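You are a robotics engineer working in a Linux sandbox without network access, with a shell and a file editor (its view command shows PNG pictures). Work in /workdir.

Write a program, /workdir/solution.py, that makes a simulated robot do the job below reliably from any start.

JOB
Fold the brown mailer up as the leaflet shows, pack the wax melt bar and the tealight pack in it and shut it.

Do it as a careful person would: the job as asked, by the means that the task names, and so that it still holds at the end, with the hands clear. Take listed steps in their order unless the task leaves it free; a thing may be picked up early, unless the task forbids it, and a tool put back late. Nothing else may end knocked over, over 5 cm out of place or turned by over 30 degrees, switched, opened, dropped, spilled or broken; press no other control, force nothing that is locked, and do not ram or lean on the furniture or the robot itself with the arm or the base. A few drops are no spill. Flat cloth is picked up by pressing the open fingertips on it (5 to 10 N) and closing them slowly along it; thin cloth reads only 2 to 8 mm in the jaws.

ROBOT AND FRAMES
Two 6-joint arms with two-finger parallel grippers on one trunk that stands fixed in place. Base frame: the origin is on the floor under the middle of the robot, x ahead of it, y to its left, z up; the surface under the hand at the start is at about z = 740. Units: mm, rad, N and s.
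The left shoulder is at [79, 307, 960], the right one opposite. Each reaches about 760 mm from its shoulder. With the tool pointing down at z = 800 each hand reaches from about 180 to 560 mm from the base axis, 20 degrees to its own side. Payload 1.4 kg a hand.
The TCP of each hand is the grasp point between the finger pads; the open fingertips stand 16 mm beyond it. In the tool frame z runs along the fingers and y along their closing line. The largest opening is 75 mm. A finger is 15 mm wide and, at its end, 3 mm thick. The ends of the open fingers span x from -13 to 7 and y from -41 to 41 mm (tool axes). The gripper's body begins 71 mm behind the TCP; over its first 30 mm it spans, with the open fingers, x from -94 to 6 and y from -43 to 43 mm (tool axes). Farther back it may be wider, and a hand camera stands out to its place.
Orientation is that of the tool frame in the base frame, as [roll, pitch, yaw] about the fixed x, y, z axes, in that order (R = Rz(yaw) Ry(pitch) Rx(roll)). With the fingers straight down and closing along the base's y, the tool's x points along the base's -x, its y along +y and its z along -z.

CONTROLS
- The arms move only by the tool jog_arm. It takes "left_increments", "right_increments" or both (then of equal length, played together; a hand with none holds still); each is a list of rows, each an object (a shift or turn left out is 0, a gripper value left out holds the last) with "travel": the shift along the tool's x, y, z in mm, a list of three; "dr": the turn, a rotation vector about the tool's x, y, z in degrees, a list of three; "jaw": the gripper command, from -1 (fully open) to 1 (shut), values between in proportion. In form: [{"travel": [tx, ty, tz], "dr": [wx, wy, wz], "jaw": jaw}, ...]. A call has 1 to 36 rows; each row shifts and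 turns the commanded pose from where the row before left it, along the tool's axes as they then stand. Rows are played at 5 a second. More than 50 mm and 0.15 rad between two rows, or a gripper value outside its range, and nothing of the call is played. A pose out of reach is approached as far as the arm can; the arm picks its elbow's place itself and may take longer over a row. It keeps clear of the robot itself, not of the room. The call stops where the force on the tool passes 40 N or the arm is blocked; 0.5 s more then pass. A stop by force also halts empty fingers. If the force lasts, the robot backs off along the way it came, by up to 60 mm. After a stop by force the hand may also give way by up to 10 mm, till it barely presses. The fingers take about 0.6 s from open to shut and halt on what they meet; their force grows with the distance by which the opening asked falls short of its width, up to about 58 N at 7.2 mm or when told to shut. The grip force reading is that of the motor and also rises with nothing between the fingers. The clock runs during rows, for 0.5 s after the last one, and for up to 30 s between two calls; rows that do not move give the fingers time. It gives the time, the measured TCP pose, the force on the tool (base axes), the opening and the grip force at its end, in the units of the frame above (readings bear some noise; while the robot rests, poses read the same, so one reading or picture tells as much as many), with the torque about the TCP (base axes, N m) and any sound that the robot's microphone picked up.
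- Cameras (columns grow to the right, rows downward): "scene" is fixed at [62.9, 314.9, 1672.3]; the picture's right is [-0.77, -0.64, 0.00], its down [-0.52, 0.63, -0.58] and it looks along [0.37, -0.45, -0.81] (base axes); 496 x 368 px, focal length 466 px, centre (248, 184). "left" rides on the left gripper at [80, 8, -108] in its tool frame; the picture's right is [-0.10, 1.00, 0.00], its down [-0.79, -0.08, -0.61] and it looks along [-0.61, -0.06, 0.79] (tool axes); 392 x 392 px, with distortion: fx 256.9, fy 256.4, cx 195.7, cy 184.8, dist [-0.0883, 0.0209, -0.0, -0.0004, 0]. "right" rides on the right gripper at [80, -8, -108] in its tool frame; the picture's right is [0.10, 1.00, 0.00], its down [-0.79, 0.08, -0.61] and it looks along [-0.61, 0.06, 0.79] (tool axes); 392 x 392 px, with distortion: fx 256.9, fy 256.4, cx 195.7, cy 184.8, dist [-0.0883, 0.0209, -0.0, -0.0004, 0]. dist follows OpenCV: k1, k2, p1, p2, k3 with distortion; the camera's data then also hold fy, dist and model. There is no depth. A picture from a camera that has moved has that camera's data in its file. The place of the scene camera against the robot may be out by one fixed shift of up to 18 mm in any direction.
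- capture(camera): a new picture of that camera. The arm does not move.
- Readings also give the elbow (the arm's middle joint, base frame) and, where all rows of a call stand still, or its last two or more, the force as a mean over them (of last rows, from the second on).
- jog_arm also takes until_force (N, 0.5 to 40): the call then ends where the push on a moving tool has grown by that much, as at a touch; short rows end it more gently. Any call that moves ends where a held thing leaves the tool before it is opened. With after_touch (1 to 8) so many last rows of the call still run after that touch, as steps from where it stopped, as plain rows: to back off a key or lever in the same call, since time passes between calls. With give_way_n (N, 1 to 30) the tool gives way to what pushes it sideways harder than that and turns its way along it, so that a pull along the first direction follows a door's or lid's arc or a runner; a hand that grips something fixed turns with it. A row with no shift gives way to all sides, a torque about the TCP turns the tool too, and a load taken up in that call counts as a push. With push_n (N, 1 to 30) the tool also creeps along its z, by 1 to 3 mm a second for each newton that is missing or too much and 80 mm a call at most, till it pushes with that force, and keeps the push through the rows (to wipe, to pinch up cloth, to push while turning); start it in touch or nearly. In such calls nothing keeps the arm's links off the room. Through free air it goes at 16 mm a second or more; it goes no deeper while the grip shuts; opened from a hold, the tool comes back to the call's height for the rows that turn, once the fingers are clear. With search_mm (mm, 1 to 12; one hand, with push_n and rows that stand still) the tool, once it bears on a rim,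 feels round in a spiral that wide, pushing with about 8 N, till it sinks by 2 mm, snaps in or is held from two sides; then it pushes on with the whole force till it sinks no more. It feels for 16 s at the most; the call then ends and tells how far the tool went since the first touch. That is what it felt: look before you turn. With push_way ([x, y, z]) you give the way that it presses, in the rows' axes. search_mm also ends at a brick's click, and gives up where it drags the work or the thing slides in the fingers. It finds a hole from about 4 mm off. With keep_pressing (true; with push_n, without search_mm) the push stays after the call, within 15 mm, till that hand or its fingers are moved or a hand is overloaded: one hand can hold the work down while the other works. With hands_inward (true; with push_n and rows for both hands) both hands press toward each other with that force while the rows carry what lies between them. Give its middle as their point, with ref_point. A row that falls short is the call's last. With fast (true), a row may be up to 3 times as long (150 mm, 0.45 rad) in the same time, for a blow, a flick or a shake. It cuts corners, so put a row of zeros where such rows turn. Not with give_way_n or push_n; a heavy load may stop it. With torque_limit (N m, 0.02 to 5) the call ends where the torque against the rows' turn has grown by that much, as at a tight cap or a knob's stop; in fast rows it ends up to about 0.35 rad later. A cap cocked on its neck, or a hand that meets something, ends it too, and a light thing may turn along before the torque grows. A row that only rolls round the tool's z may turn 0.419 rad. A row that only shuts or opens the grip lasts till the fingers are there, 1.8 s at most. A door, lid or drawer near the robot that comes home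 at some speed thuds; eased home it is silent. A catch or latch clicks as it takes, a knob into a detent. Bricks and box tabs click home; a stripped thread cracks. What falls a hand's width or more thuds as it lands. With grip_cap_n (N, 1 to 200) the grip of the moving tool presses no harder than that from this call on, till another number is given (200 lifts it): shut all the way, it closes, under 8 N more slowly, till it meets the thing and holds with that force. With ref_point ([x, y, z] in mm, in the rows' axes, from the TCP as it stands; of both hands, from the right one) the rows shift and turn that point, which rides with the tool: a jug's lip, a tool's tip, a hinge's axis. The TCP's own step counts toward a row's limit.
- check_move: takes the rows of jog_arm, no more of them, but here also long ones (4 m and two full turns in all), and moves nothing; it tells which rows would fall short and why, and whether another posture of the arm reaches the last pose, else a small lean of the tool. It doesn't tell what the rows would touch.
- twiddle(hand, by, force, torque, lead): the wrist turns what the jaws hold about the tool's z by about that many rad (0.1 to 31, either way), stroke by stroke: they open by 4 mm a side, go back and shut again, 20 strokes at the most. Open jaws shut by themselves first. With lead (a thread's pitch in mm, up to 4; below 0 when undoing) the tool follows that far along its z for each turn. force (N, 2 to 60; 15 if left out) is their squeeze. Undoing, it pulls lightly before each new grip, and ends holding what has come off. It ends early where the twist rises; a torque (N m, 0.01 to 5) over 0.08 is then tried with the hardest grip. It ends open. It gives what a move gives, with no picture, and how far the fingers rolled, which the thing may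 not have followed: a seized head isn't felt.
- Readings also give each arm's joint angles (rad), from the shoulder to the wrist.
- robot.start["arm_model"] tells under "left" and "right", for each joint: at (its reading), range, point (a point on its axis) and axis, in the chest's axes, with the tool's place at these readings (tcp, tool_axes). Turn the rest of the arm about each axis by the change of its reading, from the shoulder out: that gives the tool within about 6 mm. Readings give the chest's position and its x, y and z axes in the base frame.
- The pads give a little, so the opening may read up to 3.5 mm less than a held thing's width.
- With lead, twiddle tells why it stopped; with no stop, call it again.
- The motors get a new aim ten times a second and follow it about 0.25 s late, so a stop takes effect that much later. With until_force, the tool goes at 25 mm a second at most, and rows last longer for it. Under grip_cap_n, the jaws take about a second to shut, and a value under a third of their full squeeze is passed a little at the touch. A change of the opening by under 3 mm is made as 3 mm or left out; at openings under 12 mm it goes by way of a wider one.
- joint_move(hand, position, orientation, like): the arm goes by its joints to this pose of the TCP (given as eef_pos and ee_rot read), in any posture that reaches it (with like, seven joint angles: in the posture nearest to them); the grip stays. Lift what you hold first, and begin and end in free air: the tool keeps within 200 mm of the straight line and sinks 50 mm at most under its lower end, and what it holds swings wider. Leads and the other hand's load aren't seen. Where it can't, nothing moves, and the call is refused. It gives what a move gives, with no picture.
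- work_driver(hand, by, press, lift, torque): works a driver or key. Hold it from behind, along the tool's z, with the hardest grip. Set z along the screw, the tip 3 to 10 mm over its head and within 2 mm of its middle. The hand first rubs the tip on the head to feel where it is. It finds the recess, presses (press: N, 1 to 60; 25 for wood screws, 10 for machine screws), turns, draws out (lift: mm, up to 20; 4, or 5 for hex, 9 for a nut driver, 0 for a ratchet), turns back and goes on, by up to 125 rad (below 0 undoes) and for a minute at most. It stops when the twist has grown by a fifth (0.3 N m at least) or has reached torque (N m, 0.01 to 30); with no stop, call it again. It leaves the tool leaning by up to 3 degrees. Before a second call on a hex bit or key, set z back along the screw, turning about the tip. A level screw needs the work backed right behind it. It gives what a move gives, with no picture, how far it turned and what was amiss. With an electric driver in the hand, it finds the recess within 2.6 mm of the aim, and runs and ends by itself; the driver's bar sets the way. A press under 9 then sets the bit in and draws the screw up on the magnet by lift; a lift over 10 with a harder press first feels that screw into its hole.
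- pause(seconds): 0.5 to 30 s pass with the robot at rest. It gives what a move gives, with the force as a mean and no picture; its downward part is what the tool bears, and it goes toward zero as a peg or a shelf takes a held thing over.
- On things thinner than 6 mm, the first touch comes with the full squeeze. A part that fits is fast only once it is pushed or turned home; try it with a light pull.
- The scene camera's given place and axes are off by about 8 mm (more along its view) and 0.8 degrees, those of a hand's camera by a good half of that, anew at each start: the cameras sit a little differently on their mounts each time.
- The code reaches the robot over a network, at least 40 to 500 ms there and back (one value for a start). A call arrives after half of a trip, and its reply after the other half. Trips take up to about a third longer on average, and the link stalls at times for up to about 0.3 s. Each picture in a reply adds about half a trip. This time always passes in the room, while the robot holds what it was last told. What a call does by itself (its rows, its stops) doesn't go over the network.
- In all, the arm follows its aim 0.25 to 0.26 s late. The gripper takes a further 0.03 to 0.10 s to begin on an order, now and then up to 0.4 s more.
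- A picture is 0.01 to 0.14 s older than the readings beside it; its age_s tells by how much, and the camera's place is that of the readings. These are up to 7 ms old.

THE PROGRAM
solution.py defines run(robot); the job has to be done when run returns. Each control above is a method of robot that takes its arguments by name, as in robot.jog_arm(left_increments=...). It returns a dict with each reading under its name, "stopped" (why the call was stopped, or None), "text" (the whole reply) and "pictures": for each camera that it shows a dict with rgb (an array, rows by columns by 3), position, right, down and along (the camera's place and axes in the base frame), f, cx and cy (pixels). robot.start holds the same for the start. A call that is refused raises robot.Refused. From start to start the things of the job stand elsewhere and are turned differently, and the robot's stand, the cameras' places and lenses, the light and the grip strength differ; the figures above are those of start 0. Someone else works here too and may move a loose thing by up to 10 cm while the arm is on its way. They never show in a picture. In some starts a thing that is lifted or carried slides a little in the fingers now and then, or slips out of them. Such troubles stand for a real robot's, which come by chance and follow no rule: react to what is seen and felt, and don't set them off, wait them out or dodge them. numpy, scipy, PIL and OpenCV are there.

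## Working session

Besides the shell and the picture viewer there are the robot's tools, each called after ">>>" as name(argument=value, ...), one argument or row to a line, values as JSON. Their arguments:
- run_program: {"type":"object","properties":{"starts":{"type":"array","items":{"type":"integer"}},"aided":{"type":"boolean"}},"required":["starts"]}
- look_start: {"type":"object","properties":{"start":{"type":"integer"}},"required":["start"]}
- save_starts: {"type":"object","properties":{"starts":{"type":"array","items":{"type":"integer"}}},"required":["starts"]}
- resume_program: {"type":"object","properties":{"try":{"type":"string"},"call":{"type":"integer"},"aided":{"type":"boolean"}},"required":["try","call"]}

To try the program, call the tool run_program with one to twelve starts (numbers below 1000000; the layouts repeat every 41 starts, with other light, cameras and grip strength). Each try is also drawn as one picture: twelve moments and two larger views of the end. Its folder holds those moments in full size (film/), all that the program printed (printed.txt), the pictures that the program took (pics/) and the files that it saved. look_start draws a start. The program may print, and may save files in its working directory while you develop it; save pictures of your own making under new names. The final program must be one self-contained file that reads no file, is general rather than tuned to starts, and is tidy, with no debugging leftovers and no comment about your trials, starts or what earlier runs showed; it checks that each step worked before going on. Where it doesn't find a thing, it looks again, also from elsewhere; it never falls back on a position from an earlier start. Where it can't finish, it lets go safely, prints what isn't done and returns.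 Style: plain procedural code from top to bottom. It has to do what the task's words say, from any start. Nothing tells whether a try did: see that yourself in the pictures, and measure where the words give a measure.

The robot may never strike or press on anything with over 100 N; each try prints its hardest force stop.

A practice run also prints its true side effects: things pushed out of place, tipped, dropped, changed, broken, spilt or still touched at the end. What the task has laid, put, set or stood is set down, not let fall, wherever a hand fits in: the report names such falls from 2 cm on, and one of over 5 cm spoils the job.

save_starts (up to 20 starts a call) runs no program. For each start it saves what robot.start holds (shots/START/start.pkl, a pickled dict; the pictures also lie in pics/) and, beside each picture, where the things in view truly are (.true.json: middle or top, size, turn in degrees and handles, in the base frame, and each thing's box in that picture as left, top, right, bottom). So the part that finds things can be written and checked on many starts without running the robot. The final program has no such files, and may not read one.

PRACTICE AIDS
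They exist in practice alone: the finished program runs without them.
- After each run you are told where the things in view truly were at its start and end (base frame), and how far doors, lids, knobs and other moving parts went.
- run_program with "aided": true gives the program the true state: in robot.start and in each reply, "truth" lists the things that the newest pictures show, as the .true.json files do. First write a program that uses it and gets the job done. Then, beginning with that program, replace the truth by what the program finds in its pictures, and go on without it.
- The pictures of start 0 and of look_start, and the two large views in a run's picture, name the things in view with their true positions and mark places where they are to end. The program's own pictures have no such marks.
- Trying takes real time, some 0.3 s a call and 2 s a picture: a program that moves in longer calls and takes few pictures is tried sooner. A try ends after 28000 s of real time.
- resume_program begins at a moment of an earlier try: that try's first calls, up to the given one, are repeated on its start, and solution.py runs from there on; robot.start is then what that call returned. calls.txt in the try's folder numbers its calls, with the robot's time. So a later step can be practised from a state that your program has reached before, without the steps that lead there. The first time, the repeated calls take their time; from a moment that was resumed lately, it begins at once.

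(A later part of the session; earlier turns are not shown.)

```bash
cd /workdir; sed -n 1,620p solution.py
```

```text
"""Fold the mailer, pack the tealight pack and the wax melt bar in it, and shut it."""
import re
from contextlib import suppress
from types import SimpleNamespace

import cv2
import numpy as np
from scipy.spatial.transform import Rotation

# ---------------------------------------------------------------- geometry

SIDES = ("left", "right")
SIGN = {"left": -1, "right": 1}
OTHER = {"left": "right", "right": "left"}
TABLE_Z = 740.0
EX, EY, EZ = np.eye(3)


def vec(*values):
    return np.array(values, float)


def sind(degrees):
    return np.sin(np.radians(degrees))


def cosd(degrees):
    return np.cos(np.radians(degrees))


def wrap(degrees):
    return (degrees + 180) % 360 - 180


def unit(v):
    v = np.asarray(v, float)
    return v / np.linalg.norm(v)


def turn(rotvec):
    return cv2.Rodrigues(np.asarray(rotvec, float))[0]


def rotvec_of(matrix):
    return Rotation.from_matrix(matrix).as_rotvec()


def about(axis, degrees):
    return turn(unit(axis) * np.radians(degrees))


def frame(rotation=np.eye(3), origin=(0, 0, 0)):
    result = np.eye(4)
    result[:3, :3], result[:3, 3] = rotation, origin
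    return result


def apply(transform, points):
    return np.asarray(points, float) @ transform[:3, :3].T + transform[:3, 3]


def invert(transform):
    return frame(transform[:3, :3].T, -transform[:3, :3].T @ transform[:3, 3])


def blend(a, b, share):
    rotation = a[:3, :3] @ turn(share * rotvec_of(a[:3, :3].T @ b[:3, :3]))
    return frame(rotation, a[:3, 3] + share * (b[:3, 3] - a[:3, 3]))


def flat_pose(x, y, degrees):
    return frame(about(EZ, degrees), (x, y, TABLE_Z))


def heading(pose):
    return np.degrees(np.arctan2(pose[1, 0], pose[0, 0]))


def tool(point, along, edge):
    """Fingertip pose: fingers pointing `along`, their straight edge facing `edge`."""
    z = unit(along)
    x = unit(edge - z * (z @ edge))
    return frame(np.stack([x, np.cross(z, x), z], 1), point)


# ---------------------------------------------------------------- arms

JOINTS = [0, 1, 3, 4, 5, 6]
TIP = frame(origin=(0, 0, 16))
STIFFNESS = vec(80, 80, 80, 10, 10, 10)
LAG = np.radians([0.31, 1.08, 0.85, 1.0, 0.87, 0.8])
SAG = np.radians([0.0, 0.5, 0.5, 10.0, 13.0, 10.0])
ROW_MM, ROW_RAD = 46.0, 0.14
NO_ERROR = np.zeros(9)

state = SimpleNamespace()


class Trouble(Exception):
    """A step did not work."""


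def set_up(robot):
    state.robot, state.reply, state.arms, state.clicks = robot, robot.start, {}, 0
    chest = vec(*robot.start["chest position"])
    for side in SIDES:
        model = robot.start["arm_model"][side]
        home = frame(Rotation.from_matrix(np.array(model["tool_axes"]).T).as_matrix(), model["tcp"] + chest)
        arm = SimpleNamespace(
            at=np.array(model["at"])[JOINTS], limits=np.array(model["range"])[JOINTS],
            points=np.array(model["point"])[JOINTS] + chest,
            axes=np.array([unit(model["axis"][j]) for j in JOINTS]), home=home @ TIP,
            jaw=-1.0, error=NO_ERROR, lean=np.zeros(6), force=np.zeros(3), adrift=False, grip=None)
        state.arms[side] = arm
        arm.aim = read_tip(side)
        arm.goal = read_joints(side)


def forward(side, q, error=NO_ERROR):
    """Fingertip pose, Jacobian and joint places at the readings q; an arm's error is six angles and a shift."""
    arm = state.arms[side]
    rotation, shift, q = np.eye(3), error[6:], q + error[:6]
    points, axes = np.empty((6, 3)), np.empty((6, 3))
    for j in range(6):
        points[j], axes[j] = rotation @ arm.points[j] + shift, rotation @ arm.axes[j]
        rotation = rotation @ turn(arm.axes[j] * (q[j] - arm.at[j]))
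        shift = points[j] - rotation @ arm.points[j]
    pose = frame(rotation, shift) @ arm.home
    return pose, np.vstack([np.cross(axes, pose[:3, 3] - points).T, axes.T]), points


def inverse(side, pose, q, error=NO_ERROR, margin=0.035):
    """Joint angles for a fingertip pose; where it is out of reach the lean gives way, not the place."""
    low, high = state.arms[side].limits.T + [[margin], [-margin]]
    low = np.maximum(low, [-9, -9, 0.42, -9, -9, -9])
    weight = vec(1, 1, 1, 25, 25, 25)
    q = np.clip(q, low, high)
    for _ in range(60):
        now, jacobian, _ = forward(side, q, error)
        miss = np.r_[pose[:3, 3] - now[:3, 3], cv2.Rodrigues(pose[:3, :3] @ now[:3, :3].T)[0].ravel()]
        jacobian = jacobian * weight[:, None]
        for _ in range(3):
            step = np.linalg.solve(jacobian.T @ jacobian + 2.0 * np.eye(6), jacobian.T @ (miss * weight))
            stuck = ((q <= low) & (step < 0)) | ((q >= high) & (step > 0))
            if not stuck.any():
                break
            jacobian[:, stuck] = 0
        q = np.clip(q + step * min(1.0, 0.3 / (np.abs(step).max() + 1e-9)), low, high)
        if np.abs(step).max() < 1e-4:
            break
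    return q, np.linalg.norm(miss[:3]), np.degrees(np.linalg.norm(miss[3:]))


def read_tip(side):
    rotation = Rotation.from_euler("xyz", state.reply[side + "_ee_rot"]).as_matrix()
    return frame(rotation, state.reply[side + "_eef_pos"]) @ TIP


def read_joints(side):
    return inverse(side, read_tip(side), np.array(state.reply[side + "_joint angles"])[JOINTS], margin=-0.05)[0]


def tip(side):
    """Where the fingertips are, with the measured error of this arm taken out."""
    return forward(side, read_joints(side), state.arms[side].error)[0]


def goal(side):
    return forward(side, state.arms[side].goal, state.arms[side].error)[0]


def opening_of(side):
    return state.reply[side + "_opening"]


def jaw_for(opening):
    return float(np.clip(1 - opening / 37.5, -1, 1))


def way(pose, force=(0, 0, 0), opening=None):
    return SimpleNamespace(pose=pose, force=np.asarray(force, float), opening=opening)


def sag(side, q):
    """By how much each joint must be led to bear the part of the hand's weight that the motors miss."""
    pose, jacobian, points = forward(side, q)
    return SAG * np.cross(jacobian[3:].T, apply(pose, (-30, 0, -130)) - points)[:, 2] / 1000


def order_for(side, q, force=np.zeros(3)):
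    """The aim that brings the joints to q: each is led by its friction and by the wanted force."""
    arm = state.arms[side]
    arm.lean = np.clip(arm.lean + (q - arm.goal) / np.radians(0.12), -1, 1)
    arm.goal, arm.force = q, force
    torque = forward(side, q)[1][:3].T @ force / 1000
    order = q + LAG * arm.lean + sag(side, q) + torque / STIFFNESS
    return forward(side, np.clip(order, *(arm.limits.T + [[0.005], [-0.005]])))[0]


def plan_rows(side, ways, shares):
    """Rows that lead along straight lines through the waypoints."""
    arm = state.arms[side]
    rows, start, force = [], goal(side), arm.force
    for point, part in zip(ways, shares):
        for share in part:
            q = inverse(side, blend(start, point.pose, share), arm.goal, arm.error)[0]
            rows.append((order_for(side, q, force + (point.force - force) * share), point.opening))
        start, force = point.pose, point.force
    return rows


def row_shares(span, speed, last):
    """Shares of a stretch at the ends of its rows; a last stretch slows down, so that the arm does not overshoot."""
    brake = [mm for mm in (12.0, 3.0) if last and mm < 0.6 * min(span, speed / 5)]
    cruise = 1 - max(brake, default=0) / max(span, 1e-6)
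    count = max(1, int(np.ceil(cruise * span / (speed / 5) - 0.2)))
    return list(np.linspace(0, cruise, count + 1)[1:]) + [1 - mm / span for mm in brake[1:]] + [1.0] * bool(brake)


def posture(side, pose):
    """Joint angles for a pose, found from the middle of the joints' ranges."""
    arm = state.arms[side]
    offset = pose[:3, 3] - arm.points[0]
    swing = np.arctan2(offset[1], offset[0]) * arm.axes[0, 2]
    found = [inverse(side, pose, vec(swing, 0.4, 1.7, 0.6, 1.3, roll), arm.error) for roll in (0, -1.4, 1.4)]
    return min(found, key=lambda result: round(result[1] + result[2]))


def fly(speed=220, **hands):
    """Go through free air by the joints; the fingertips keep above the straight line between both ends."""
    ends = {side: way(point) if isinstance(point, np.ndarray) else point for side, point in hands.items()}
    joints = {side: (state.arms[side].goal, posture(side, end.pose)[0]) for side, end in ends.items()}
    spans = [max(np.linalg.norm((ends[side].pose - goal(side))[:3, 3]), 170 * np.abs(b - a).max()) for side, (a, b) in joints.items()]
    shares = row_shares(max(spans), speed, True)
    rows = {side: [] for side in ends}
    for side, (a, b) in joints.items():
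        first, last = forward(side, a)[0][:3, 3], forward(side, b)[0][:3, 3]
        for share in shares:
            q = a + share * (b - a)
            pose = frame(forward(side, q)[0][:3, :3], first + share * (last - first))
            rows[side].append((order_for(side, inverse(side, pose, q)[0]), ends[side].opening))
    play(rows)
    anchor(*ends)


def anchor(*sides):
    """In free air: state the aims outright, since after a stop they are known only roughly."""
    for side in sides:
        arm = state.arms[side]
        if arm.adrift:
            pose = arm.aim @ invert(TIP)
            with suppress(state.robot.Refused):
                state.reply = state.robot.joint_move(hand=side, position=pose[:3, 3].tolist(), like=state.reply[side + "_joint angles"],
                                                     orientation=Rotation.from_matrix(pose[:3, :3]).as_euler("xyz").tolist())
                arm.adrift = False


def split_rows(rows):
    """The same rows of absolute aims, with long steps divided."""
    last, result = {side: state.arms[side].aim for side in rows}, {side: [] for side in rows}
    for row in zip(*rows.values()):
        steps = [TIP @ invert(last[side]) @ aim @ invert(TIP) for side, (aim, _) in zip(rows, row)]
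        parts = 1 + int(max(max(np.linalg.norm(step[:3, 3]) / ROW_MM, np.linalg.norm(rotvec_of(step[:3, :3])) / ROW_RAD) for step in steps))
        for side, (aim, opening) in zip(rows, row):
            result[side] += [(blend(last[side], aim, (part + 1) / parts), opening) for part in range(parts)]
            last[side] = aim
    return result


def increment(side, aim, opening):
    arm = state.arms[side]
    step = TIP @ invert(arm.aim) @ aim @ invert(TIP)
    arm.aim, arm.jaw = aim, arm.jaw if opening is None else jaw_for(opening)
    return {"travel": step[:3, 3].tolist(), "dr": np.degrees(rotvec_of(step[:3, :3])).tolist(), "jaw": arm.jaw}


def play(rows, **options):
    """Send rows of absolute fingertip aims. After a harmless stop both hands take up their aims again and go on."""
    stops = 0
    while any(rows.values()):
        rows = split_rows(rows)
        aims = {side: state.arms[side].aim for side in SIDES}
        state.reply = state.robot.jog_arm(**{side + "_increments": [increment(side, *row) for row in part[:36]]
                                             for side, part in rows.items()}, **options)
        state.clicks += "click" in state.reply["text"]
        fault = state.reply["stopped"] or next((line for line in state.reply["text"].splitlines() if "short" in line), None)
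        count, done = len(next(iter(rows.values()))), 36
        if fault:
            stops += 1
            for side in SIDES:
                state.arms[side].aim, state.arms[side].adrift = read_tip(side), True
            if stops > 3 or "blocked" in fault or "force" in fault:
                for side in SIDES:
                    state.arms[side].goal, state.arms[side].force = read_joints(side), np.zeros(3)
                raise Trouble("a move was stopped: " + fault)
            rows = {side: rows.get(side, [(aims[side], None)] * count) for side in SIDES}
            done = min(int(re.search(r"row (\d+)|$", fault).group(1) or 1), count - ("short" not in fault))
        rows = {side: part[done:] for side, part in rows.items()}


def move(speed=100, rest=0, options={}, **hands):
    """Move one or both hands through poses or waypoints at `speed` mm/s."""
    paths = {}
    for side, path in hands.items():
        path = path if isinstance(path, list) else [path]
        paths[side] = [way(point) if isinstance(point, np.ndarray) else point for point in path]
    length = max(len(path) for path in paths.values())
    spans = np.zeros(length)
    for side, path in paths.items():
        path += [path[-1]] * (length - len(path))
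        poses = [goal(side)] + [point.pose for point in path]
        for k, (a, b) in enumerate(zip(poses, poses[1:])):
            spans[k] = max(spans[k], np.linalg.norm(b[:3, 3] - a[:3, 3]), 200 * np.linalg.norm(rotvec_of(a[:3, :3].T @ b[:3, :3])))
    shares = [row_shares(span, speed, k == length - 1) for k, span in enumerate(spans)]
    rows = {side: plan_rows(side, path, shares) for side, path in paths.items()}
    play({side: part + [part[-1]] * rest for side, part in rows.items()}, **options)


def touch(side, pose, depth=5.0, height=12.0):
    """Set the fingertips down near `pose` and stay where they landed."""
    move(speed=120, **{side: frame(origin=(0, 0, height)) @ pose})
    move(speed=35, rest=1, **{side: frame(origin=(0, 0, -depth)) @ pose})
    state.arms[side].goal = read_joints(side)
    return tip(side)

# ---------------------------------------------------------------- the mailer

HALF_DEPTH, WALL, LID, FLAP = 51.5, 63.0, 99.6, 58.0
FLAP_TIP = HALF_DEPTH + WALL + LID + FLAP
FRONT, BACK = -1, 1
WORK_X = 405.0


def cut_panels():
    """Each panel's parent and its outline on the flat blank; the first two corners lie on its crease."""
    def symmetric(half):
        return [(-half[0][0], half[0][1])] + half + [(-x, y) for x, y in half[:0:-1]]

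    panels = {"base": (None, symmetric([(88.2, -51.5), (88.2, 51.5)])),
              "front": ("base", [(-x, -y) for x, y in symmetric([(84.9, 51.5), (84.9, 114.5), (12, 114.5), (8, 106), (0.1, 103)])]),
              "back": ("base", symmetric([(84.9, 51.5), (84.9, 114.5)])),
              "lid": ("back", symmetric([(77.1, 114.5), (77.1, 214.1)])),
              "flap": ("lid", symmetric([(72, 214.1), (72, 252), (66.5, 266.5), (52, 272)]))}
    ear = [(84.9, 113), (84.9, 55), (128, 55), (131.5, 59), (131.5, 97), (108, 111)]
    for side in SIDES:
        for name, parent, outline in (
                ("back ear", "back", ear), ("front ear", "front", [(x, -y) for x, y in ear[1::-1] + ear[:1:-1]]),
                ("outer", "base", [(88.2, 53), (88.2, -53), (151.3, -53), (151.3, 53)]),
                ("top", side + " outer", [(151.3, 51), (151.3, -51), (158.2, -51), (158.2, 51)]),
                ("inner", side + " top", [(158.2, 49), (158.2, -49), (219.3, -46), (219.3, 46)]),
                ("lid wing", "lid", [(77.1, 209), (77.1, 116), (90, 119), (105, 129), (120, 146), (130, 160), (130, 190)])):
            if side == "left":
                outline = [(-x, y) for x, y in outline[1::-1] + outline[:1:-1]]
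            panels[f"{side} {name}"] = (parent, outline)
    return {name: (parent, np.array([(x, y, 1.5) for x, y in outline])) for name, (parent, outline) in panels.items()}


PANELS = cut_panels()
HINGES = list(PANELS)[1:]


def fold(angles):
    """Where each panel is, in the mailer's frame, at these angles of the creases."""
    poses = {"base": np.eye(4)}
    for name in HINGES:
        parent, outline = PANELS[name]
        rotation = about(outline[1] - outline[0], angles[name])
        poses[name] = poses[parent] @ frame(rotation, outline[0] - rotation @ outline[0])
    return poses


def corner(name, point):
    return apply(fold(state.angles)[name], (*point, 1.5))

# ---------------------------------------------------------------- finding the mailer's edges in a picture

NAMES = list(PANELS)
MAP_CORNER = vec(-225, -120)
OUTLINE, CREASE, CORNER, FINGER = range(4)


def map_panels():
    """A picture of the flat blank, a pixel to the millimetre, that holds each panel's number."""
    numbers = np.full((400, 450), -1, np.int16)
    for number, (_, outline) in enumerate(PANELS.values()):
        cv2.fillPoly(numbers, [np.int32(np.round((outline[:, :2] - MAP_CORNER) * 16))], number, shift=4)
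    return numbers


PANEL_MAP = map_panels()


def panel_at(points):
    column, row = np.clip(np.round(points[..., :2] - MAP_CORNER), 0, (449, 399)).astype(int).T
    return PANEL_MAP[row, column].T


def cut_edges():
    """Short pieces of all cuts and creases: their panel and their two ends on the flat blank."""
    pieces = []
    for number, (_, outline) in enumerate(PANELS.values()):
        for a, b in zip(outline, np.roll(outline, -1, 0)):
            ends = np.linspace(a, b, 1 + max(1, round(np.linalg.norm(b - a) / 8)))
            for p, q in zip(ends, ends[1:]):
                beyond = panel_at((p + q) / 2 + 1.2 * np.cross(unit(b - a), EZ))
                if np.linalg.norm(b - a) > 3 and (beyond < 0 or PANELS[NAMES[beyond]][0] != NAMES[number]):
                    pieces.append((number, p, q))
    return np.array([piece[0] for piece in pieces]), np.array([piece[1:] for piece in pieces])


EDGE_PANEL, EDGE_ENDS = cut_edges()


def pixels(picture, points):
    """Where points, given in the camera's frame, are in its picture."""
    xy = points[..., :2] / np.maximum(points[..., 2:], 1.0)
    k1, k2 = picture.get("dist", (0, 0))[:2]
    r2 = np.minimum((xy ** 2).sum(-1, keepdims=True), 2.0)
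    return xy * (1 + k1 * r2 + k2 * r2 ** 2) * (picture["f"], picture.get("fy", picture["f"])) + (picture["cx"], picture["cy"])


def placed(poses, panels, points):
    return np.einsum("nij,n...j->n...i", poses[panels, :3, :3], points) + poses[panels, :3, 3].reshape(-1, *[1] * (points.ndim - 2), 3)


def first_hit(poses, points):
    """The panel that the line of sight through each point meets first, and at what share of the way to the point."""
    eyes = -np.einsum("kji,kj->ki", poses[:, :3, :3], poses[:, :3, 3])[:, None]
    sights = points @ poses[:, :3, :3]
    share = (1.5 - eyes[..., 2]) / (sights[..., 2] + 1e-9)
    met = (panel_at(eyes + share[..., None] * sights) == np.arange(len(poses))[:, None]) & (share > 0)
    share = np.where(met, share, np.inf)
    return np.where(met.any(0), share.argmin(0), -1), share.min(0)


def colour_layers(rgb):
    """Redness, lightness and a mask of the robot's dark hand."""
    logs = np.log(cv2.GaussianBlur(rgb.astype(np.float32), (0, 0), 0.6) + 6)
    soft = cv2.blur(logs, (5, 5))
    hand = np.uint8((soft[..., 0] - soft[..., 2] < 0.42) & (soft[..., 0] < 4.75))
    hand = cv2.dilate(cv2.morphologyEx(hand, cv2.MORPH_OPEN, np.ones((5, 5))), np.ones((7, 7)))
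    return np.dstack([logs[..., 0] - logs[..., 1], logs[..., 1], 1 - hand]).astype(np.float32)


def edges_in_view(picture, poses, everywhere=False):
    """The pieces of edge that the camera should see; `poses` are those of the panels in the camera's frame."""
    ends = placed(poses, EDGE_PANEL, EDGE_ENDS)
    middle = ends.mean(1)
    distance = np.linalg.norm(middle, axis=1)
    spot = pixels(picture, middle)
    inside = (spot > 0).all(1) & (spot < picture["rgb"].shape[1::-1]).all(1)
    chosen = np.flatnonzero((middle[:, 2] > 30) & (inside | everywhere))
    chosen = chosen[(1 - first_hit(poses, middle[chosen])[1]) * distance[chosen] < 4]
    ends, middle, distance, spot = ends[chosen], middle[chosen], distance[chosen, None], spot[chosen]
    face = poses[EDGE_PANEL[chosen], :3, 2]
    across = np.cross(ends[:, 1] - ends[:, 0], middle)
    across /= np.linalg.norm(across, axis=1, keepdims=True) + 1e-9
    near, far = (first_hit(poses, middle + sign * across * (1.5 + distance / 150))[0] for sign in (-1, 1))
    across[(near < 0) & (far >= 0)] *= -1
    outline = (near < 0) != (far < 0)
    flat = (near >= 0) & (far >= 0) & ((poses[near, :3, 2] * poses[far, :3, 2]).sum(1) > 0.9)
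    toward = np.where(outline, (face * across).sum(1), -(face * middle).sum(1))
    lift = 1.5 * np.sign(toward)[:, None]
    course = pixels(picture, ends[:, 1]) - pixels(picture, ends[:, 0])
    length = np.linalg.norm(course, axis=1) + 1e-9
    normal = course[:, ::-1] * (1, -1) / length[:, None]
    normal *= np.sign((normal * (pixels(picture, middle + across) - spot)).sum(1))[:, None]
    return SimpleNamespace(panel=EDGE_PANEL[chosen], point=EDGE_ENDS[chosen].mean(1) + lift * EZ, normal=normal, length=length,
                           spot=pixels(picture, middle + lift * face), kind=np.where(outline, OUTLINE, np.where(flat, CREASE, CORNER)),
                           pitch=np.clip(0.6 * picture["f"] / distance[:, 0], 1, 2))


def crowding(edges):
    """How many pieces of edge fall on the same line of the picture as each one."""
    apart = edges.spot[:, None] - edges.spot
    across, along = (apart * edges.normal).sum(2), (apart * edges.normal[:, ::-1] * (1, -1)).sum(2)
    overlap = np.clip(0.5 + (edges.length[:, None] / 2 - abs(along)) / edges.length, 0, 1) * np.minimum(edges.length[:, None] / edges.length, 1)
    return np.maximum((overlap * np.exp(-(across / 3.5 / edges.pitch) ** 2) * (edges.normal @ edges.normal.T) ** 2).sum(0), 1)


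def likeness(layers, edges, reach):
    """How much more the picture looks like each piece of edge than like anything else, at each shift across it."""
    across = np.arange(-reach - 4, reach + 5)[:, None, None] * (edges.normal * edges.pitch[:, None])[:, None, None]
    along = np.linspace(-1, 1, 7)[:, None] * (edges.normal[:, ::-1] * (1, -1) * np.clip(edges.length / 2, 4, 9)[:, None])[:, None, None]
    grid = np.float32(edges.spot[:, None, None] + across + along)
    strips = cv2.remap(layers, grid.reshape(len(grid), -1, 2), None, cv2.INTER_LINEAR).reshape(*grid.shape[:3], 3)
    red, light, free = strips.mean(2).transpose(2, 0, 1)

    def band(layer, *shifts):
        return sum(layer[:, 4 + shift:5 + shift + 2 * reach] for shift in shifts) / len(shifts)

    step = band(red, -1, -2, -3, -4) - band(red, 1, 2, 3, 4)
    jump = band(light, -1, -2) - band(light, 1, 2)
    line = np.minimum(band(light, -3, -4), band(light, 3, 4)) - band(light, 0)
    odds = np.choose(edges.kind[:, None], [
        2.2 * np.tanh(step / 0.06) + 1.2 * np.tanh(abs(jump) / 0.08) - 1.6,
        3.0 * np.tanh(line / 0.04) - 1.2,
        2.0 * np.tanh(np.maximum(abs(jump) / 0.12, line / 0.06)) - 1.2,
        4.0 * np.tanh(-jump / 0.6) - 1.5])
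    card = edges.kind[:, None] != FINGER
    open_view = (band(free, -4, 0, 4) > 0.9) | ~card
    return np.float32(np.exp((odds - 3 * (card & (band(red, -2, -3, -4) < 0.12))) * open_view)), open_view[:, reach]


def climb(odds, weight, slopes, centre, starts, blurs):
    """From many starts, the likeliest parameters; they are scaled to be standard normal beforehand."""
    width, guess = odds.shape[1], starts
    for blur in blurs:
        table = np.log(0.3 + 0.7 * cv2.GaussianBlur(odds, (0, 1), blur, borderType=cv2.BORDER_REFLECT))
        rise = np.gradient(table, axis=1) * weight[:, None]
        pace = np.linalg.inv(np.eye(len(centre)) + slopes.T @ (slopes * (0.5 * weight / (blur ** 2 + 1))[:, None]))
        for _ in range(8):
            shift = np.clip((guess - centre) @ slopes.T + width // 2, 0, width - 1.001)
            cell, rest = shift.astype(int) + width * np.arange(len(odds)), shift % 1
            guess = guess + ((rise.take(cell) * (1 - rest) + rise.take(cell + 1) * rest) @ slopes - guess) @ pace
        match = table.take(cell) * (1 - rest) + table.take(cell + 1) * rest
        order = np.argsort(0.5 * (guess ** 2).sum(1) - match @ weight)[:max(1, len(guess) // 3)]
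        guess = guess[order]
    return guess[0], match[order[0]]


def align(picture, layers, belief, moving, poses_at, edges_of=edges_in_view):
    """Fit the edges to a picture. `poses_at` gives the parts' poses in the camera's frame; it depends on `moving`."""
    root = np.linalg.cholesky(belief.spread + 1e-12 * np.eye(len(belief.mean)))
    steps = 0.02 * np.sqrt(np.diag(belief.spread))[moving] + 1e-9
    guess, random = np.zeros(len(root)), np.random.default_rng(0)
    for reach, count, blurs in ((48, 250, (6, 4, 2.5, 1.5, 1)), (16, 20, (2.5, 1.5, 1)), (6, 1, (1, 0.7))):
        now = belief.mean + root @ guess
        edges = edges_of(picture, poses_at(now))
        if len(edges.kind) < 12:
            return belief

        def shifts(values):
            return (pixels(picture, placed(poses_at(values), edges.panel, edges.point)) * edges.normal).sum(1) / edges.pitch

        rest = shifts(now)
        slopes = np.array([(shifts(now + step * axis) - rest) / step for step, axis in zip(steps, np.eye(len(now))[moving])]).T @ root[moving]
        odds, open_view = likeness(layers, edges, reach)
        weight = np.minimum(edges.length, 12) / 24 / crowding(edges)
        starts = guess + random.normal(size=(count, len(guess))) * np.linspace(0, reach / 40, count)[:, None]
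        guess, match = climb(odds, weight, slopes, guess, starts, blurs)
    trust = 0.3 * weight * (match > 0.3)
    spread = root @ np.linalg.inv(np.eye(len(root)) + slopes.T @ (slopes * trust[:, None])) @ root.T
    return SimpleNamespace(mean=belief.mean + root @ guess, spread=(spread + spread.T) / 2,
                           score=belief.score + match @ weight - 0.5 * guess @ guess,
                           seen=belief.seen + np.bincount(edges.panel, weight * open_view, len(NAMES)),
                           matched=belief.matched + np.bincount(edges.panel, weight * match, len(NAMES)))


def belief_of(mean, spread):
    return SimpleNamespace(mean=mean, spread=spread, score=0.0, seen=np.zeros(len(NAMES)), matched=np.zeros(len(NAMES)))


def given_pose(picture):
    axes = np.array([picture["right"], picture["down"], picture["along"]]).T
    return frame(Rotation.from_matrix(axes).as_matrix(), picture["position"])


def finger_edges(picture, poses):
    """The outline of the open fingertips."""
    outline = np.array([(-25, 37.5, -20), (-5, 37.5, 0), (5.5, 37.5, 0), (5.5, 39.3, 0), (7, 40.5, -10), (7, 42.3, -20), (7, 44.3, -30)])
    marks = np.concatenate([np.linspace(a, b, 3, endpoint=False) for a, b in zip(outline, outline[1:])])
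    ends = np.concatenate([np.stack([marks[:-1], marks[1:]], 1), np.stack([marks[1:], marks[:-1]], 1) * (1, -1, 1)])
    spots = pixels(picture, apply(poses[0], ends))
    course = spots[:, 1] - spots[:, 0]
    ones = np.ones(len(ends), int)
    return SimpleNamespace(panel=0 * ones, point=ends.mean(1), spot=spots.mean(1), length=12 * ones, pitch=ones, kind=FINGER * ones,
                           normal=course[:, ::-1] * (1, -1) / np.linalg.norm(course, axis=1, keepdims=True))


def find_mount(side, picture):
    """How clearly the open fingertips show in the picture of a hand's camera, and where they say that it truly sits."""
    mount = invert(read_tip(side)) @ given_pose(picture)

    def corrected(values):
        return mount @ frame(turn(values[:3]), values[3:])

    found = align(picture, colour_layers(picture["rgb"]), belief_of(np.zeros(6), np.diag([0.008] * 3 + [6.0, 6.0, 9.0]) ** 2),
                  np.arange(6), lambda values: invert(corrected(values))[None], finger_edges)
    return found.matched[0] / max(found.seen[0], 1), corrected(found.mean)

# ---------------------------------------------------------------- keeping track of the mailer and the hands
# One vector holds what is not known exactly: the mailer's x, y and heading, its tilt about the back crease, the
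# angles of its creases, a steady and a wandering part of each arm's error, and the error of the scene camera.

TILT = 3
SLOT = {name: 4 + k for k, name in enumerate(HINGES)}
STEADY = {"left": np.arange(20, 29), "right": np.arange(29, 38)}
WANDER = {"left": np.arange(38, 47), "right": np.arange(47, 56)}
SCENE = np.arange(56, 62)
ITEMS = {"tealight pack": (120, 42, 19), "wax melt bar": (100, 42, 18)}
SURE, LOST = 0.3, 0.18
WANDER_SIZE = np.r_[np.radians([0.25, 0.25, 0.25, 0.6, 0.5, 0.5]), 1.5, 1.5, 2.0]


def start_tracking():
    spread = np.zeros((62, 62))
    spread[SCENE, SCENE] = vec(0.012, 0.012, 0.012, 10, 10, 14) ** 2
    for side in SIDES:
        steady = np.diag(np.r_[np.radians([1.5, 3, 4.5, 4.5, 2.5, 2.5]), 10, 10, 10] ** 2)
        at_tip = np.hstack([forward(side, read_joints(side))[1][:3], np.eye(3)])
        gain = steady @ at_tip.T @ np.linalg.inv(at_tip @ steady @ at_tip.T + 8 ** 2 * np.eye(3))
        spread[np.ix_(STEADY[side], STEADY[side])] = steady - gain @ at_tip @ steady
        spread[WANDER[side], WANDER[side]] = WANDER_SIZE ** 2
        state.arms[side].last_seen = np.zeros(9)
        state.arms[side].mount = invert(read_tip(side)) @ given_pose(state.reply["pictures"][side])
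    adopt(belief_of(np.zeros(62), spread))
    state.last_angles, state.locked, state.items, state.tried, state.views = dict(state.angles), set(), {}, set(), []


def assume(belief, slots, values, doubts):
    """The belief with some of its values set anew."""
    mean, spread = belief.mean.copy(), belief.spread.copy()
    mean[slots], spread[slots], spread[:, slots] = values, 0, 0
    spread[slots, slots] = np.square(doubts)
    return belief_of(mean, spread)


def expect(box=None, mm=0, degrees=0, tilt=(0, 0.7), **creases):
    """Note what the last moves should have done; a crease is given as (angle or None for unchanged, doubt)."""
```

```bash
cd /workdir; sed -n 620,1010p solution.py
```

```text
    """Note what the last moves should have done; a crease is given as (angle or None for unchanged, doubt)."""
    belief = assume(state.belief, TILT, *tilt)
    if box is not None:
        belief.mean[:3] = *box[:2, 3], heading(box)
    belief.spread[:3, :3] += np.diag([mm, mm, degrees]) ** 2
    for name, (angle, doubt) in creases.items():
        belief = assume(belief, SLOT[name], belief.mean[SLOT[name]] if angle is None else angle, doubt)
    adopt(belief)


def adopt(belief):
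    state.belief, state.box = belief, flat_pose(*belief.mean[:3])
    state.angles = {name: belief.mean[slot] for name, slot in SLOT.items()}
    for side in SIDES:
        state.arms[side].error = belief.mean[STEADY[side]] + belief.mean[WANDER[side]]


def panel_poses(values):
    angles = {name: values[slot] + values[TILT] * (name == "back") for name, slot in SLOT.items()}
    rotation, hinge = about(-EX, values[TILT]), HALF_DEPTH * EY
    return flat_pose(*values[:3]) @ frame(rotation, hinge - rotation @ hinge) @ np.array(list(fold(angles).values()))


def take_view(camera, picture=None):
    picture = picture or state.robot.capture(camera=camera)["pictures"][camera]
    view = SimpleNamespace(camera=camera, picture=picture, layers=colour_layers(picture["rgb"]))
    if camera in SIDES:
        arm, view.joints = state.arms[camera], read_joints(camera)
        now = np.r_[view.joints, arm.force / 20]
        kept = np.exp(-0.05 - np.linalg.norm(now - arm.last_seen) / 0.5)
        arm.last_seen, wander = now, WANDER[camera]
        for values in (state.belief.mean, state.belief.spread, state.belief.spread.T):
            values[wander] *= kept
        state.belief.spread[wander, wander] += (1 - kept ** 2) * WANDER_SIZE ** 2
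    return view


def camera_pose(view, values):
    if view.camera == "scene":
        return given_pose(view.picture) @ frame(turn(values[SCENE[:3]]), values[SCENE[3:]])
    error = values[STEADY[view.camera]] + values[WANDER[view.camera]]
    return forward(view.camera, view.joints, error)[0] @ state.arms[view.camera].mount


def fit(views, belief):
    belief = belief_of(belief.mean, belief.spread)
    for view in views:
        own = SCENE if view.camera == "scene" else np.r_[STEADY[view.camera], WANDER[view.camera]]
        belief = align(view.picture, view.layers, belief, np.r_[:20, own],
                       lambda values: invert(camera_pose(view, values)) @ panel_poses(values))
    return belief


def quality(belief):
    return belief.score / (belief.seen.sum() + 20)


def likely_places(view, prior, count=3):
    """Search the whole table for the mailer's outline, as it is folded now."""
    values, found = prior.mean.copy(), []
    to_camera = invert(camera_pose(view, values))
    red = cv2.blur(view.layers[..., 0], (3, 3))
    shifts = np.array([(x, y, 0) for x in range(-150, 171, 10) for y in range(-260, 221, 10)]) @ to_camera[:3, :3].T
    for degrees in range(-180, 180, 6):
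        values[:3] = 420, 0, degrees
        poses = to_camera @ panel_poses(values)
        edges = edges_in_view(view.picture, poses, everywhere=True)
        rim = np.flatnonzero(edges.kind == OUTLINE)[::2]
        spots = pixels(view.picture, placed(poses, edges.panel[rim], edges.point[rim]) + shifts[:, None])
        inner, outer = (cv2.remap(np.dstack([red, view.layers[..., 2]]), np.float32(spots + side * edges.normal[rim]), None, cv2.INTER_LINEAR)
                        for side in (-4, 4))
        score = (np.clip(inner[..., 0] - outer[..., 0], -0.06, 0.08) * inner[..., 1] * outer[..., 1]).sum(1)
        found.append((score.max(), *(shifts[score.argmax()] @ to_camera[:3, :3])[:2] + (420, 0), degrees))
    places = []
    for _, *spot in sorted(found, reverse=True):
        if all(abs(wrap(spot[2] - other[2])) > 15 for other in places):
            places.append(spot)
    return places[:count]


def search(views, prior):
    """The best fit, wherever on the table the mailer is."""
    fits = [fit(views[k:] + views[:k], assume(prior, [0, 1, 2], spot, (25, 25, 5)))
            for k, view in enumerate(views) for spot in likely_places(view, prior)]
    return max(fits, key=lambda belief: belief.score)


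def best_fit(views, prior):
    """Fit the pictures from what is expected; a panel that was to move far, or is not where it should be, is tried elsewhere too."""
    best = max(fit(views, prior), fit(views[::-1], prior), key=lambda belief: belief.score)
    for number, name in enumerate(HINGES, 1):
        expected, before = prior.mean[SLOT[name]], state.last_angles[name]
        trials = [(angle, 3) for angle in np.linspace(before, expected, int(abs(expected - before) / 20) + 1)[:-1]]
        if name not in state.locked and best.seen[number] > 3 and best.matched[number] < 0.1 * best.seen[number] < quality(best) * best.seen[number]:
            trials += [(expected - 20, 6), (expected + 20, 6)]
        for angle, margin in trials:
            trial = assume(prior, SLOT[name], angle, 10)
            found = fit(views, trial)
            if found.score > best.score + margin and found.matched[number] > 0.3 * found.seen[number]:
                prior, best = trial, found
    return best


def widened(belief, mm, degrees, crease):
    spread = belief.spread.copy()
    spread[:20, :20] += np.diag([mm, mm, degrees, crease / 4] + [crease * (name not in state.locked) for name in HINGES]) ** 2
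    return belief_of(belief.mean, spread)


def settle(views, belief):
    if quality(belief) < LOST:
        raise Trouble("the mailer is not to be seen as it should be")
    adopt(belief)
    state.views, state.last_angles = views, dict(state.angles)


def look(*others):
    """Find the mailer and the hands' errors anew, trying `others` as angles too; where the mailer is not as expected, look farther."""
    views = [take_view(camera) for camera in SIDES]
    prior = widened(state.belief, 1.2, 0.6, 1.2)
    starts = [prior] + [assume(prior, [SLOT[name] for name in angles], list(angles.values()), 5) for angles in others]
    best = max((best_fit(views, start) for start in starts), key=lambda belief: belief.score)
    if quality(best) < SURE:
        views.append(take_view("scene"))
        best = max((best_fit(views, start) for start in (prior, widened(prior, 25, 10, 4))), key=lambda belief: belief.score)
    if quality(best) < SURE:
        found = search(views[::-1], widened(prior, 0, 0, 4))
        found = best_fit(views, assume(prior, [0, 1, 2], found.mean[:3], (8, 8, 3)))
        best = found if quality(found) > SURE else best
    settle(views, best)


def look_anew():
    """After a mishap: try every loose panel at all its angles, and the mailer at all places."""
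    views = [take_view(camera) for camera in ("left", "right", "scene")]
    prior = widened(state.belief, 25, 10, 4)
    best = fit(views, prior)
    for attempt in range(2):
        for name in (name for name in HINGES if name not in state.locked):
            for angle in range(-40 if name == "lid" else 0, 101, 20):
                trial = assume(prior, SLOT[name], angle, 10)
                found = fit(views, trial) if abs(angle - best.mean[SLOT[name]]) > 12 else best
                if found.score > best.score + 4:
                    prior, best = assume(trial, [0, 1, 2], found.mean[:3], (15, 15, 6)), found
        if quality(best) > SURE or attempt:
            break
        prior = assume(prior, [0, 1, 2], search(views[::-1], prior).mean[:3], (10, 10, 4))
        best = fit(views, prior)
    settle(views, best)


def top_view(view, height):
    """The picture's log colours as they lie on a level plane, at 2 mm a pixel, and where that plane is in view."""
    x, y = np.meshgrid(np.arange(200, 700, 2.0), np.arange(-620, 620, 2.0))
    points = apply(invert(camera_pose(view, state.belief.mean)), np.dstack([x, y, np.full_like(x, height)]))
    spots = np.float32(np.where(points[..., 2:] > 30, pixels(view.picture, points), -9))
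    logs = np.log(cv2.GaussianBlur(view.picture["rgb"].astype(np.float32), (0, 0), 0.8) + 6)
    flat = cv2.remap(logs, spots, None, cv2.INTER_LINEAR)
    return flat, flat.min(2) > 1.7, np.dstack([x, y])


def find_item(view, name, floor=0):
    """How well, and where, an item's colour and size show in a picture."""
    length, width, height = ITEMS[name]
    flat, seen, places = top_view(view, TABLE_Z + floor + height / 2)
    red, green, blue = flat.transpose(2, 0, 1)
    wood = seen & (red - green > 0.05) & (green - blue > 0.15) & (green > 4.2)
    if wood.sum() < 500:
        return 0.0, None
    warm, yellow = (layer - np.median(layer[wood]) for layer in (red - green, green - blue))
    if name == "tealight pack":
        mask = (yellow - 2.5 * warm > 0.3) & (yellow > 0.15)
    else:
        mask = (yellow < -0.25) & (red + blue - 2 * green > 0.06)
    mask = cv2.morphologyEx(np.float32(mask & seen & (green > 4.0)), cv2.MORPH_CLOSE, np.ones((5, 5)))
    foreign = np.float32(seen & (green > 4.2) & ((yellow < -0.2) | (warm < -0.12)) | (mask > 0))
    across, down = np.meshgrid(np.arange(-80, 81, 2.0), np.arange(-80, 81, 2.0))
    best = (0.0, None)
    for degrees in np.arange(0, 180, 3.0):
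        outside = np.maximum(abs(across * cosd(degrees) + down * sind(degrees)) - length / 2,
                             abs(down * cosd(degrees) - across * sind(degrees)) - width / 2)
        inner, ring = np.clip(0.5 - outside / 8, 0, 1), np.clip(1 - abs(outside - 10) / 8, 0, 1)
        match = cv2.filter2D(mask, -1, inner / inner.sum()) - cv2.filter2D(foreign, -1, ring / ring.sum())
        _, score, _, (column, row) = cv2.minMaxLoc(match)
        if score > best[0]:
            best = score, flat_pose(*places[row, column], degrees)
    return best


def note_items(views):
    """Keep the best sighting of each item."""
    for name in ITEMS:
        score, pose = max((find_item(view, name) for view in views), key=lambda found: found[0])
        if score > 0.62:
            state.items[name] = pose

# ---------------------------------------------------------------- places on the mailer
# The mailer's frame has its origin under the middle of the base, y toward the lid and z up.

def place(point, along, edge, force=(0, 0, 0), opening=None, side="right"):
    """A waypoint given in the mailer's frame; for the left hand x is mirrored."""
    flip = vec(SIGN[side], 1, 1)
    return way(state.box @ tool(flip * point, flip * along, flip * edge), state.box[:3, :3] @ (flip * force), opening)


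def where(side):
    return apply(invert(state.box), tip(side)[:3, 3])


def slope(degrees, end=BACK):
    """The direction up a front or back wall that stands at this angle."""
    return vec(0, end * cosd(degrees), sind(degrees))


def on_wall(x, degrees, radius, end):
    return vec(x, end * HALF_DEPTH, 1.5) + radius * slope(degrees, end)


def swung(side, pose, point, axis, degrees):
    """The pose turned about a line of the mailer's frame."""
    flip = vec(SIGN[side], 1, 1)
    hinge = state.box @ frame(origin=flip * point)
    return hinge @ frame(about(flip * axis, SIGN[side] * degrees)) @ invert(hinge) @ pose


def above(pose, height):
    return frame(origin=(0, 0, height)) @ pose


def both(make):
    return {side: make(side) for side in SIDES}


def hold_down(side, y, elevation, end, force=16):
    """Press the flat card onto the table with shut fingers."""
    point, along = vec(0, y, 3), -slope(elevation, end)
    move(speed=160, **{side: place(point - 70 * along, along, -EX, opening=0)})
    move(rest=1, **{side: way(touch(side, place(point, along, -EX).pose), -force * EZ)})


def ease_off(side):
    """Let the push of a hand die away where it stands."""
    state.arms[side].goal = read_joints(side)
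    move(rest=2, **{side: goal(side)})


def back_off(side, distance, opening=None):
    ease_off(side)
    pose = goal(side)
    move(speed=140, options=dict(grip_cap_n=200),
         **{side: [way(pose, opening=opening)] * (1 if opening is None else 3) + [pose @ frame(origin=(0, 0, -distance))]})
    state.arms[side].grip = None
    anchor(side)


def shut(cap, **hands):
    """Shut the fingers with at most this force, and wait till they have met what lies between them."""
    for _ in range(5):
        before = both(opening_of)
        move(rest=4, options=dict(grip_cap_n=cap), **{side: way(pose, opening=0) for side, pose in hands.items()})
        if all(opening_of(side) < 3 or before[side] - opening_of(side) < 1 for side in hands):
            return


def pinch(grip, cap=200, **hands):
    """Shut the fingers on a wall of the mailer."""
    shut(cap, **{side: point.pose for side, point in hands.items()})
    for side in hands:
        state.arms[side].grip = grip
        if not 1.0 < opening_of(side) < 12:
            raise Trouble(f"the {side} hand missed the {grip}")


def check(name, least):
    if state.angles[name] < least:
        raise Trouble(f"the {name} panel does not stay folded")


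def is_placed(target, mm, degrees):
    return np.linalg.norm((target - state.box)[:2, 3]) < mm and abs(wrap(heading(state.box) - heading(target))) < degrees


def free_middle(left, right):
    """The y nearest to the robot's middle that leaves this much room to the items on either side."""
    low, high = state.items["tealight pack"][1, 3] + 60 + right, state.items["wax melt bar"][1, 3] - 50 - left
    return np.clip(np.clip(0, low, high) if low < high else (low + high) / 2, -125, 80)


# ---------------------------------------------------------------- the flat blank, with its lid to the left

def slide_blank(target):
    """One stroke: both hands press on the flat blank and slide it toward `target`; they go farther, as they slip."""
    middle, press = vec(0, 60, 0), 12
    swing = np.clip(1.35 * wrap(heading(target) - heading(state.box)), -50, 50)
    shift = 1.15 * (apply(target, middle) - apply(state.box, middle))

    def blank(share):
        centre = apply(state.box, middle) + share * shift
        return flat_pose(*centre[:2], heading(state.box) + share * swing) @ frame(origin=-middle)

    def choose_spot(side):
        spots = np.array([(x, y, 3) for x in range(-195, 196, 10) for y in range(-85, 251, 10) if abs(x) <= 55 or abs(y) <= 25], float)
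        tracks = np.array([apply(blank(share), spots) for share in (0, 0.5, 1)])
        reach = np.linalg.norm((tracks - state.arms[side].points[0])[..., :2], axis=2)
        awkward = np.maximum(345 - tracks[..., 0], reach - 500).clip(0).max(0)
        outward = -SIGN[side] * (tracks - apply(blank(0.5), middle))[..., 1].mean(0)
        return spots[np.argmax(np.minimum(outward, 170) - 5 * awkward)]

    def hand(side, share, height=0, force=(0, 0, 0)):
        return way(tool(apply(blank(share), grips[side]) + height * EZ, vec(0.15, 0.35 * SIGN[side], -1), -EX), force, 0)

    grips = both(choose_spot)
    move(speed=200, **both(lambda side: [hand(side, 0, 70), hand(side, 0, 12)]))
    move(speed=35, rest=1, **both(lambda side: hand(side, 0, -4)))
    grips = both(lambda side: apply(invert(blank(0)), tip(side)[:3, 3]))
    paths = both(lambda side: [hand(side, 0, 0, -press * EZ)] * 2)
    for side in SIDES:
        for share in np.linspace(0.25, 1, 4):
            along = unit(apply(blank(share), grips[side]) - apply(blank(share - 0.25), grips[side]))
            paths[side].append(hand(side, share, 0, press * (0.45 * along - EZ)))
    with suppress(Trouble):
        move(speed=150, rest=1, **paths)
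    for side in SIDES:
        state.arms[side].goal = read_joints(side)
    move(speed=200, **both(lambda side: [goal(side), goal(side), above(goal(side), 140)]))
    anchor(*SIDES)
    expect(box=blank(0.75), mm=25, degrees=12)


def bring_blank():
    target = flat_pose(WORK_X, free_middle(225, 250) - 75, 3)
    for _ in range(10):
        if is_placed(target, 18, 7):
            return
        slide_blank(target)
        look()
    raise Trouble("the blank does not slide to where both hands reach it")


def lift_edge(push, top):
    """Push on the tuck flap's edge with one open finger of the left hand and carry it up by friction."""
    gap, lean = 60, 8
    lengths = vec(WALL, LID, FLAP)

    def finger(y, z, degrees, force=(0, 0, 0)):
        return place(vec(0, y, z) + gap / 2 * slope(degrees, FRONT), -slope(90 - degrees), -EX, force, gap)

    def contact():
        return (where("left") - gap / 2 * slope(lean, FRONT))[1:]

    edge = HALF_DEPTH + lengths.sum()
    move(speed=160, left=[finger(edge + 12, max(contact()[1], 40), lean), finger(edge + 11, 20, lean)])
    touch("left", finger(edge + 10, 0, lean).pose, depth=4)
    y, z = contact()
    move(speed=20, rest=1, left=[finger(y, z, lean, (0, -force, -3)) for force in np.linspace(0, 8, 5)])
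    move(speed=20, left=finger(contact()[0], z, lean, (0, -push, -2)))
    y, path = contact()[0] - lengths.sum(), []
    for root in np.arange(1.5, top + 0.1, 1.5):
        bends = np.cumsum([root, 1.15 * root, 0.4 * min(root, 16)])
        point = vec(y + lengths @ cosd(bends), z + lengths @ sind(bends))
        path.append(finger(*point, lean + bends[2], -push * slope(bends[2]) + (0.8 + root / 12) * slope(bends[2] + 90)))
    move(speed=60, rest=top // 3, left=path)
    move(speed=150, left=finger(*point + vec(32, 0), lean + bends[2]))


def lift_lid():
    """Bend the lid up a little, so that a finger can get under it."""
    move(speed=160, right=place(vec(0, -40, 100), -slope(56, FRONT), -EX, opening=0), left=place(vec(0, 255, 130), -slope(82), -EX, opening=60))
    look()
    hold_down("right", -6, 56, FRONT)
    for attempt in range(4):
        lift_edge(5 + attempt, 9)
        lift_edge(7.5 + attempt, 21)
        expect(mm=3, degrees=2, back=(4, 4), lid=(4, 4), flap=(2, 3))
        look()
        if corner("flap", (0, FLAP_TIP))[2] > 10:
            return
    raise Trouble("the lid does not come off the table")


def scoop(radius, degrees, end, force=0.0):
    """Shut fingers that come from behind the lid, at a place measured from the front or back crease."""
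    point = vec(0, end * HALF_DEPTH, 1.5) + radius * slope(degrees)
    return place(point, -slope(np.interp(point[2], (5, 40), (42, 35))), -EX, force * slope(degrees + 90), 0)


def reach_under(panel, edge, depth=14):
    """Slip the left fingertips between the table and the raised edge of the lid or its flap."""
    low = np.degrees(np.clip(0.35 * corner(panel, (0, HALF_DEPTH + edge))[2] - 1, 2, 7) / edge)
    move(speed=140, left=[scoop(edge + 55, 20, BACK), scoop(edge + 35, 7, BACK), scoop(edge + 20, low, BACK)])
    move(speed=50, left=scoop(edge - depth, low, BACK))
```

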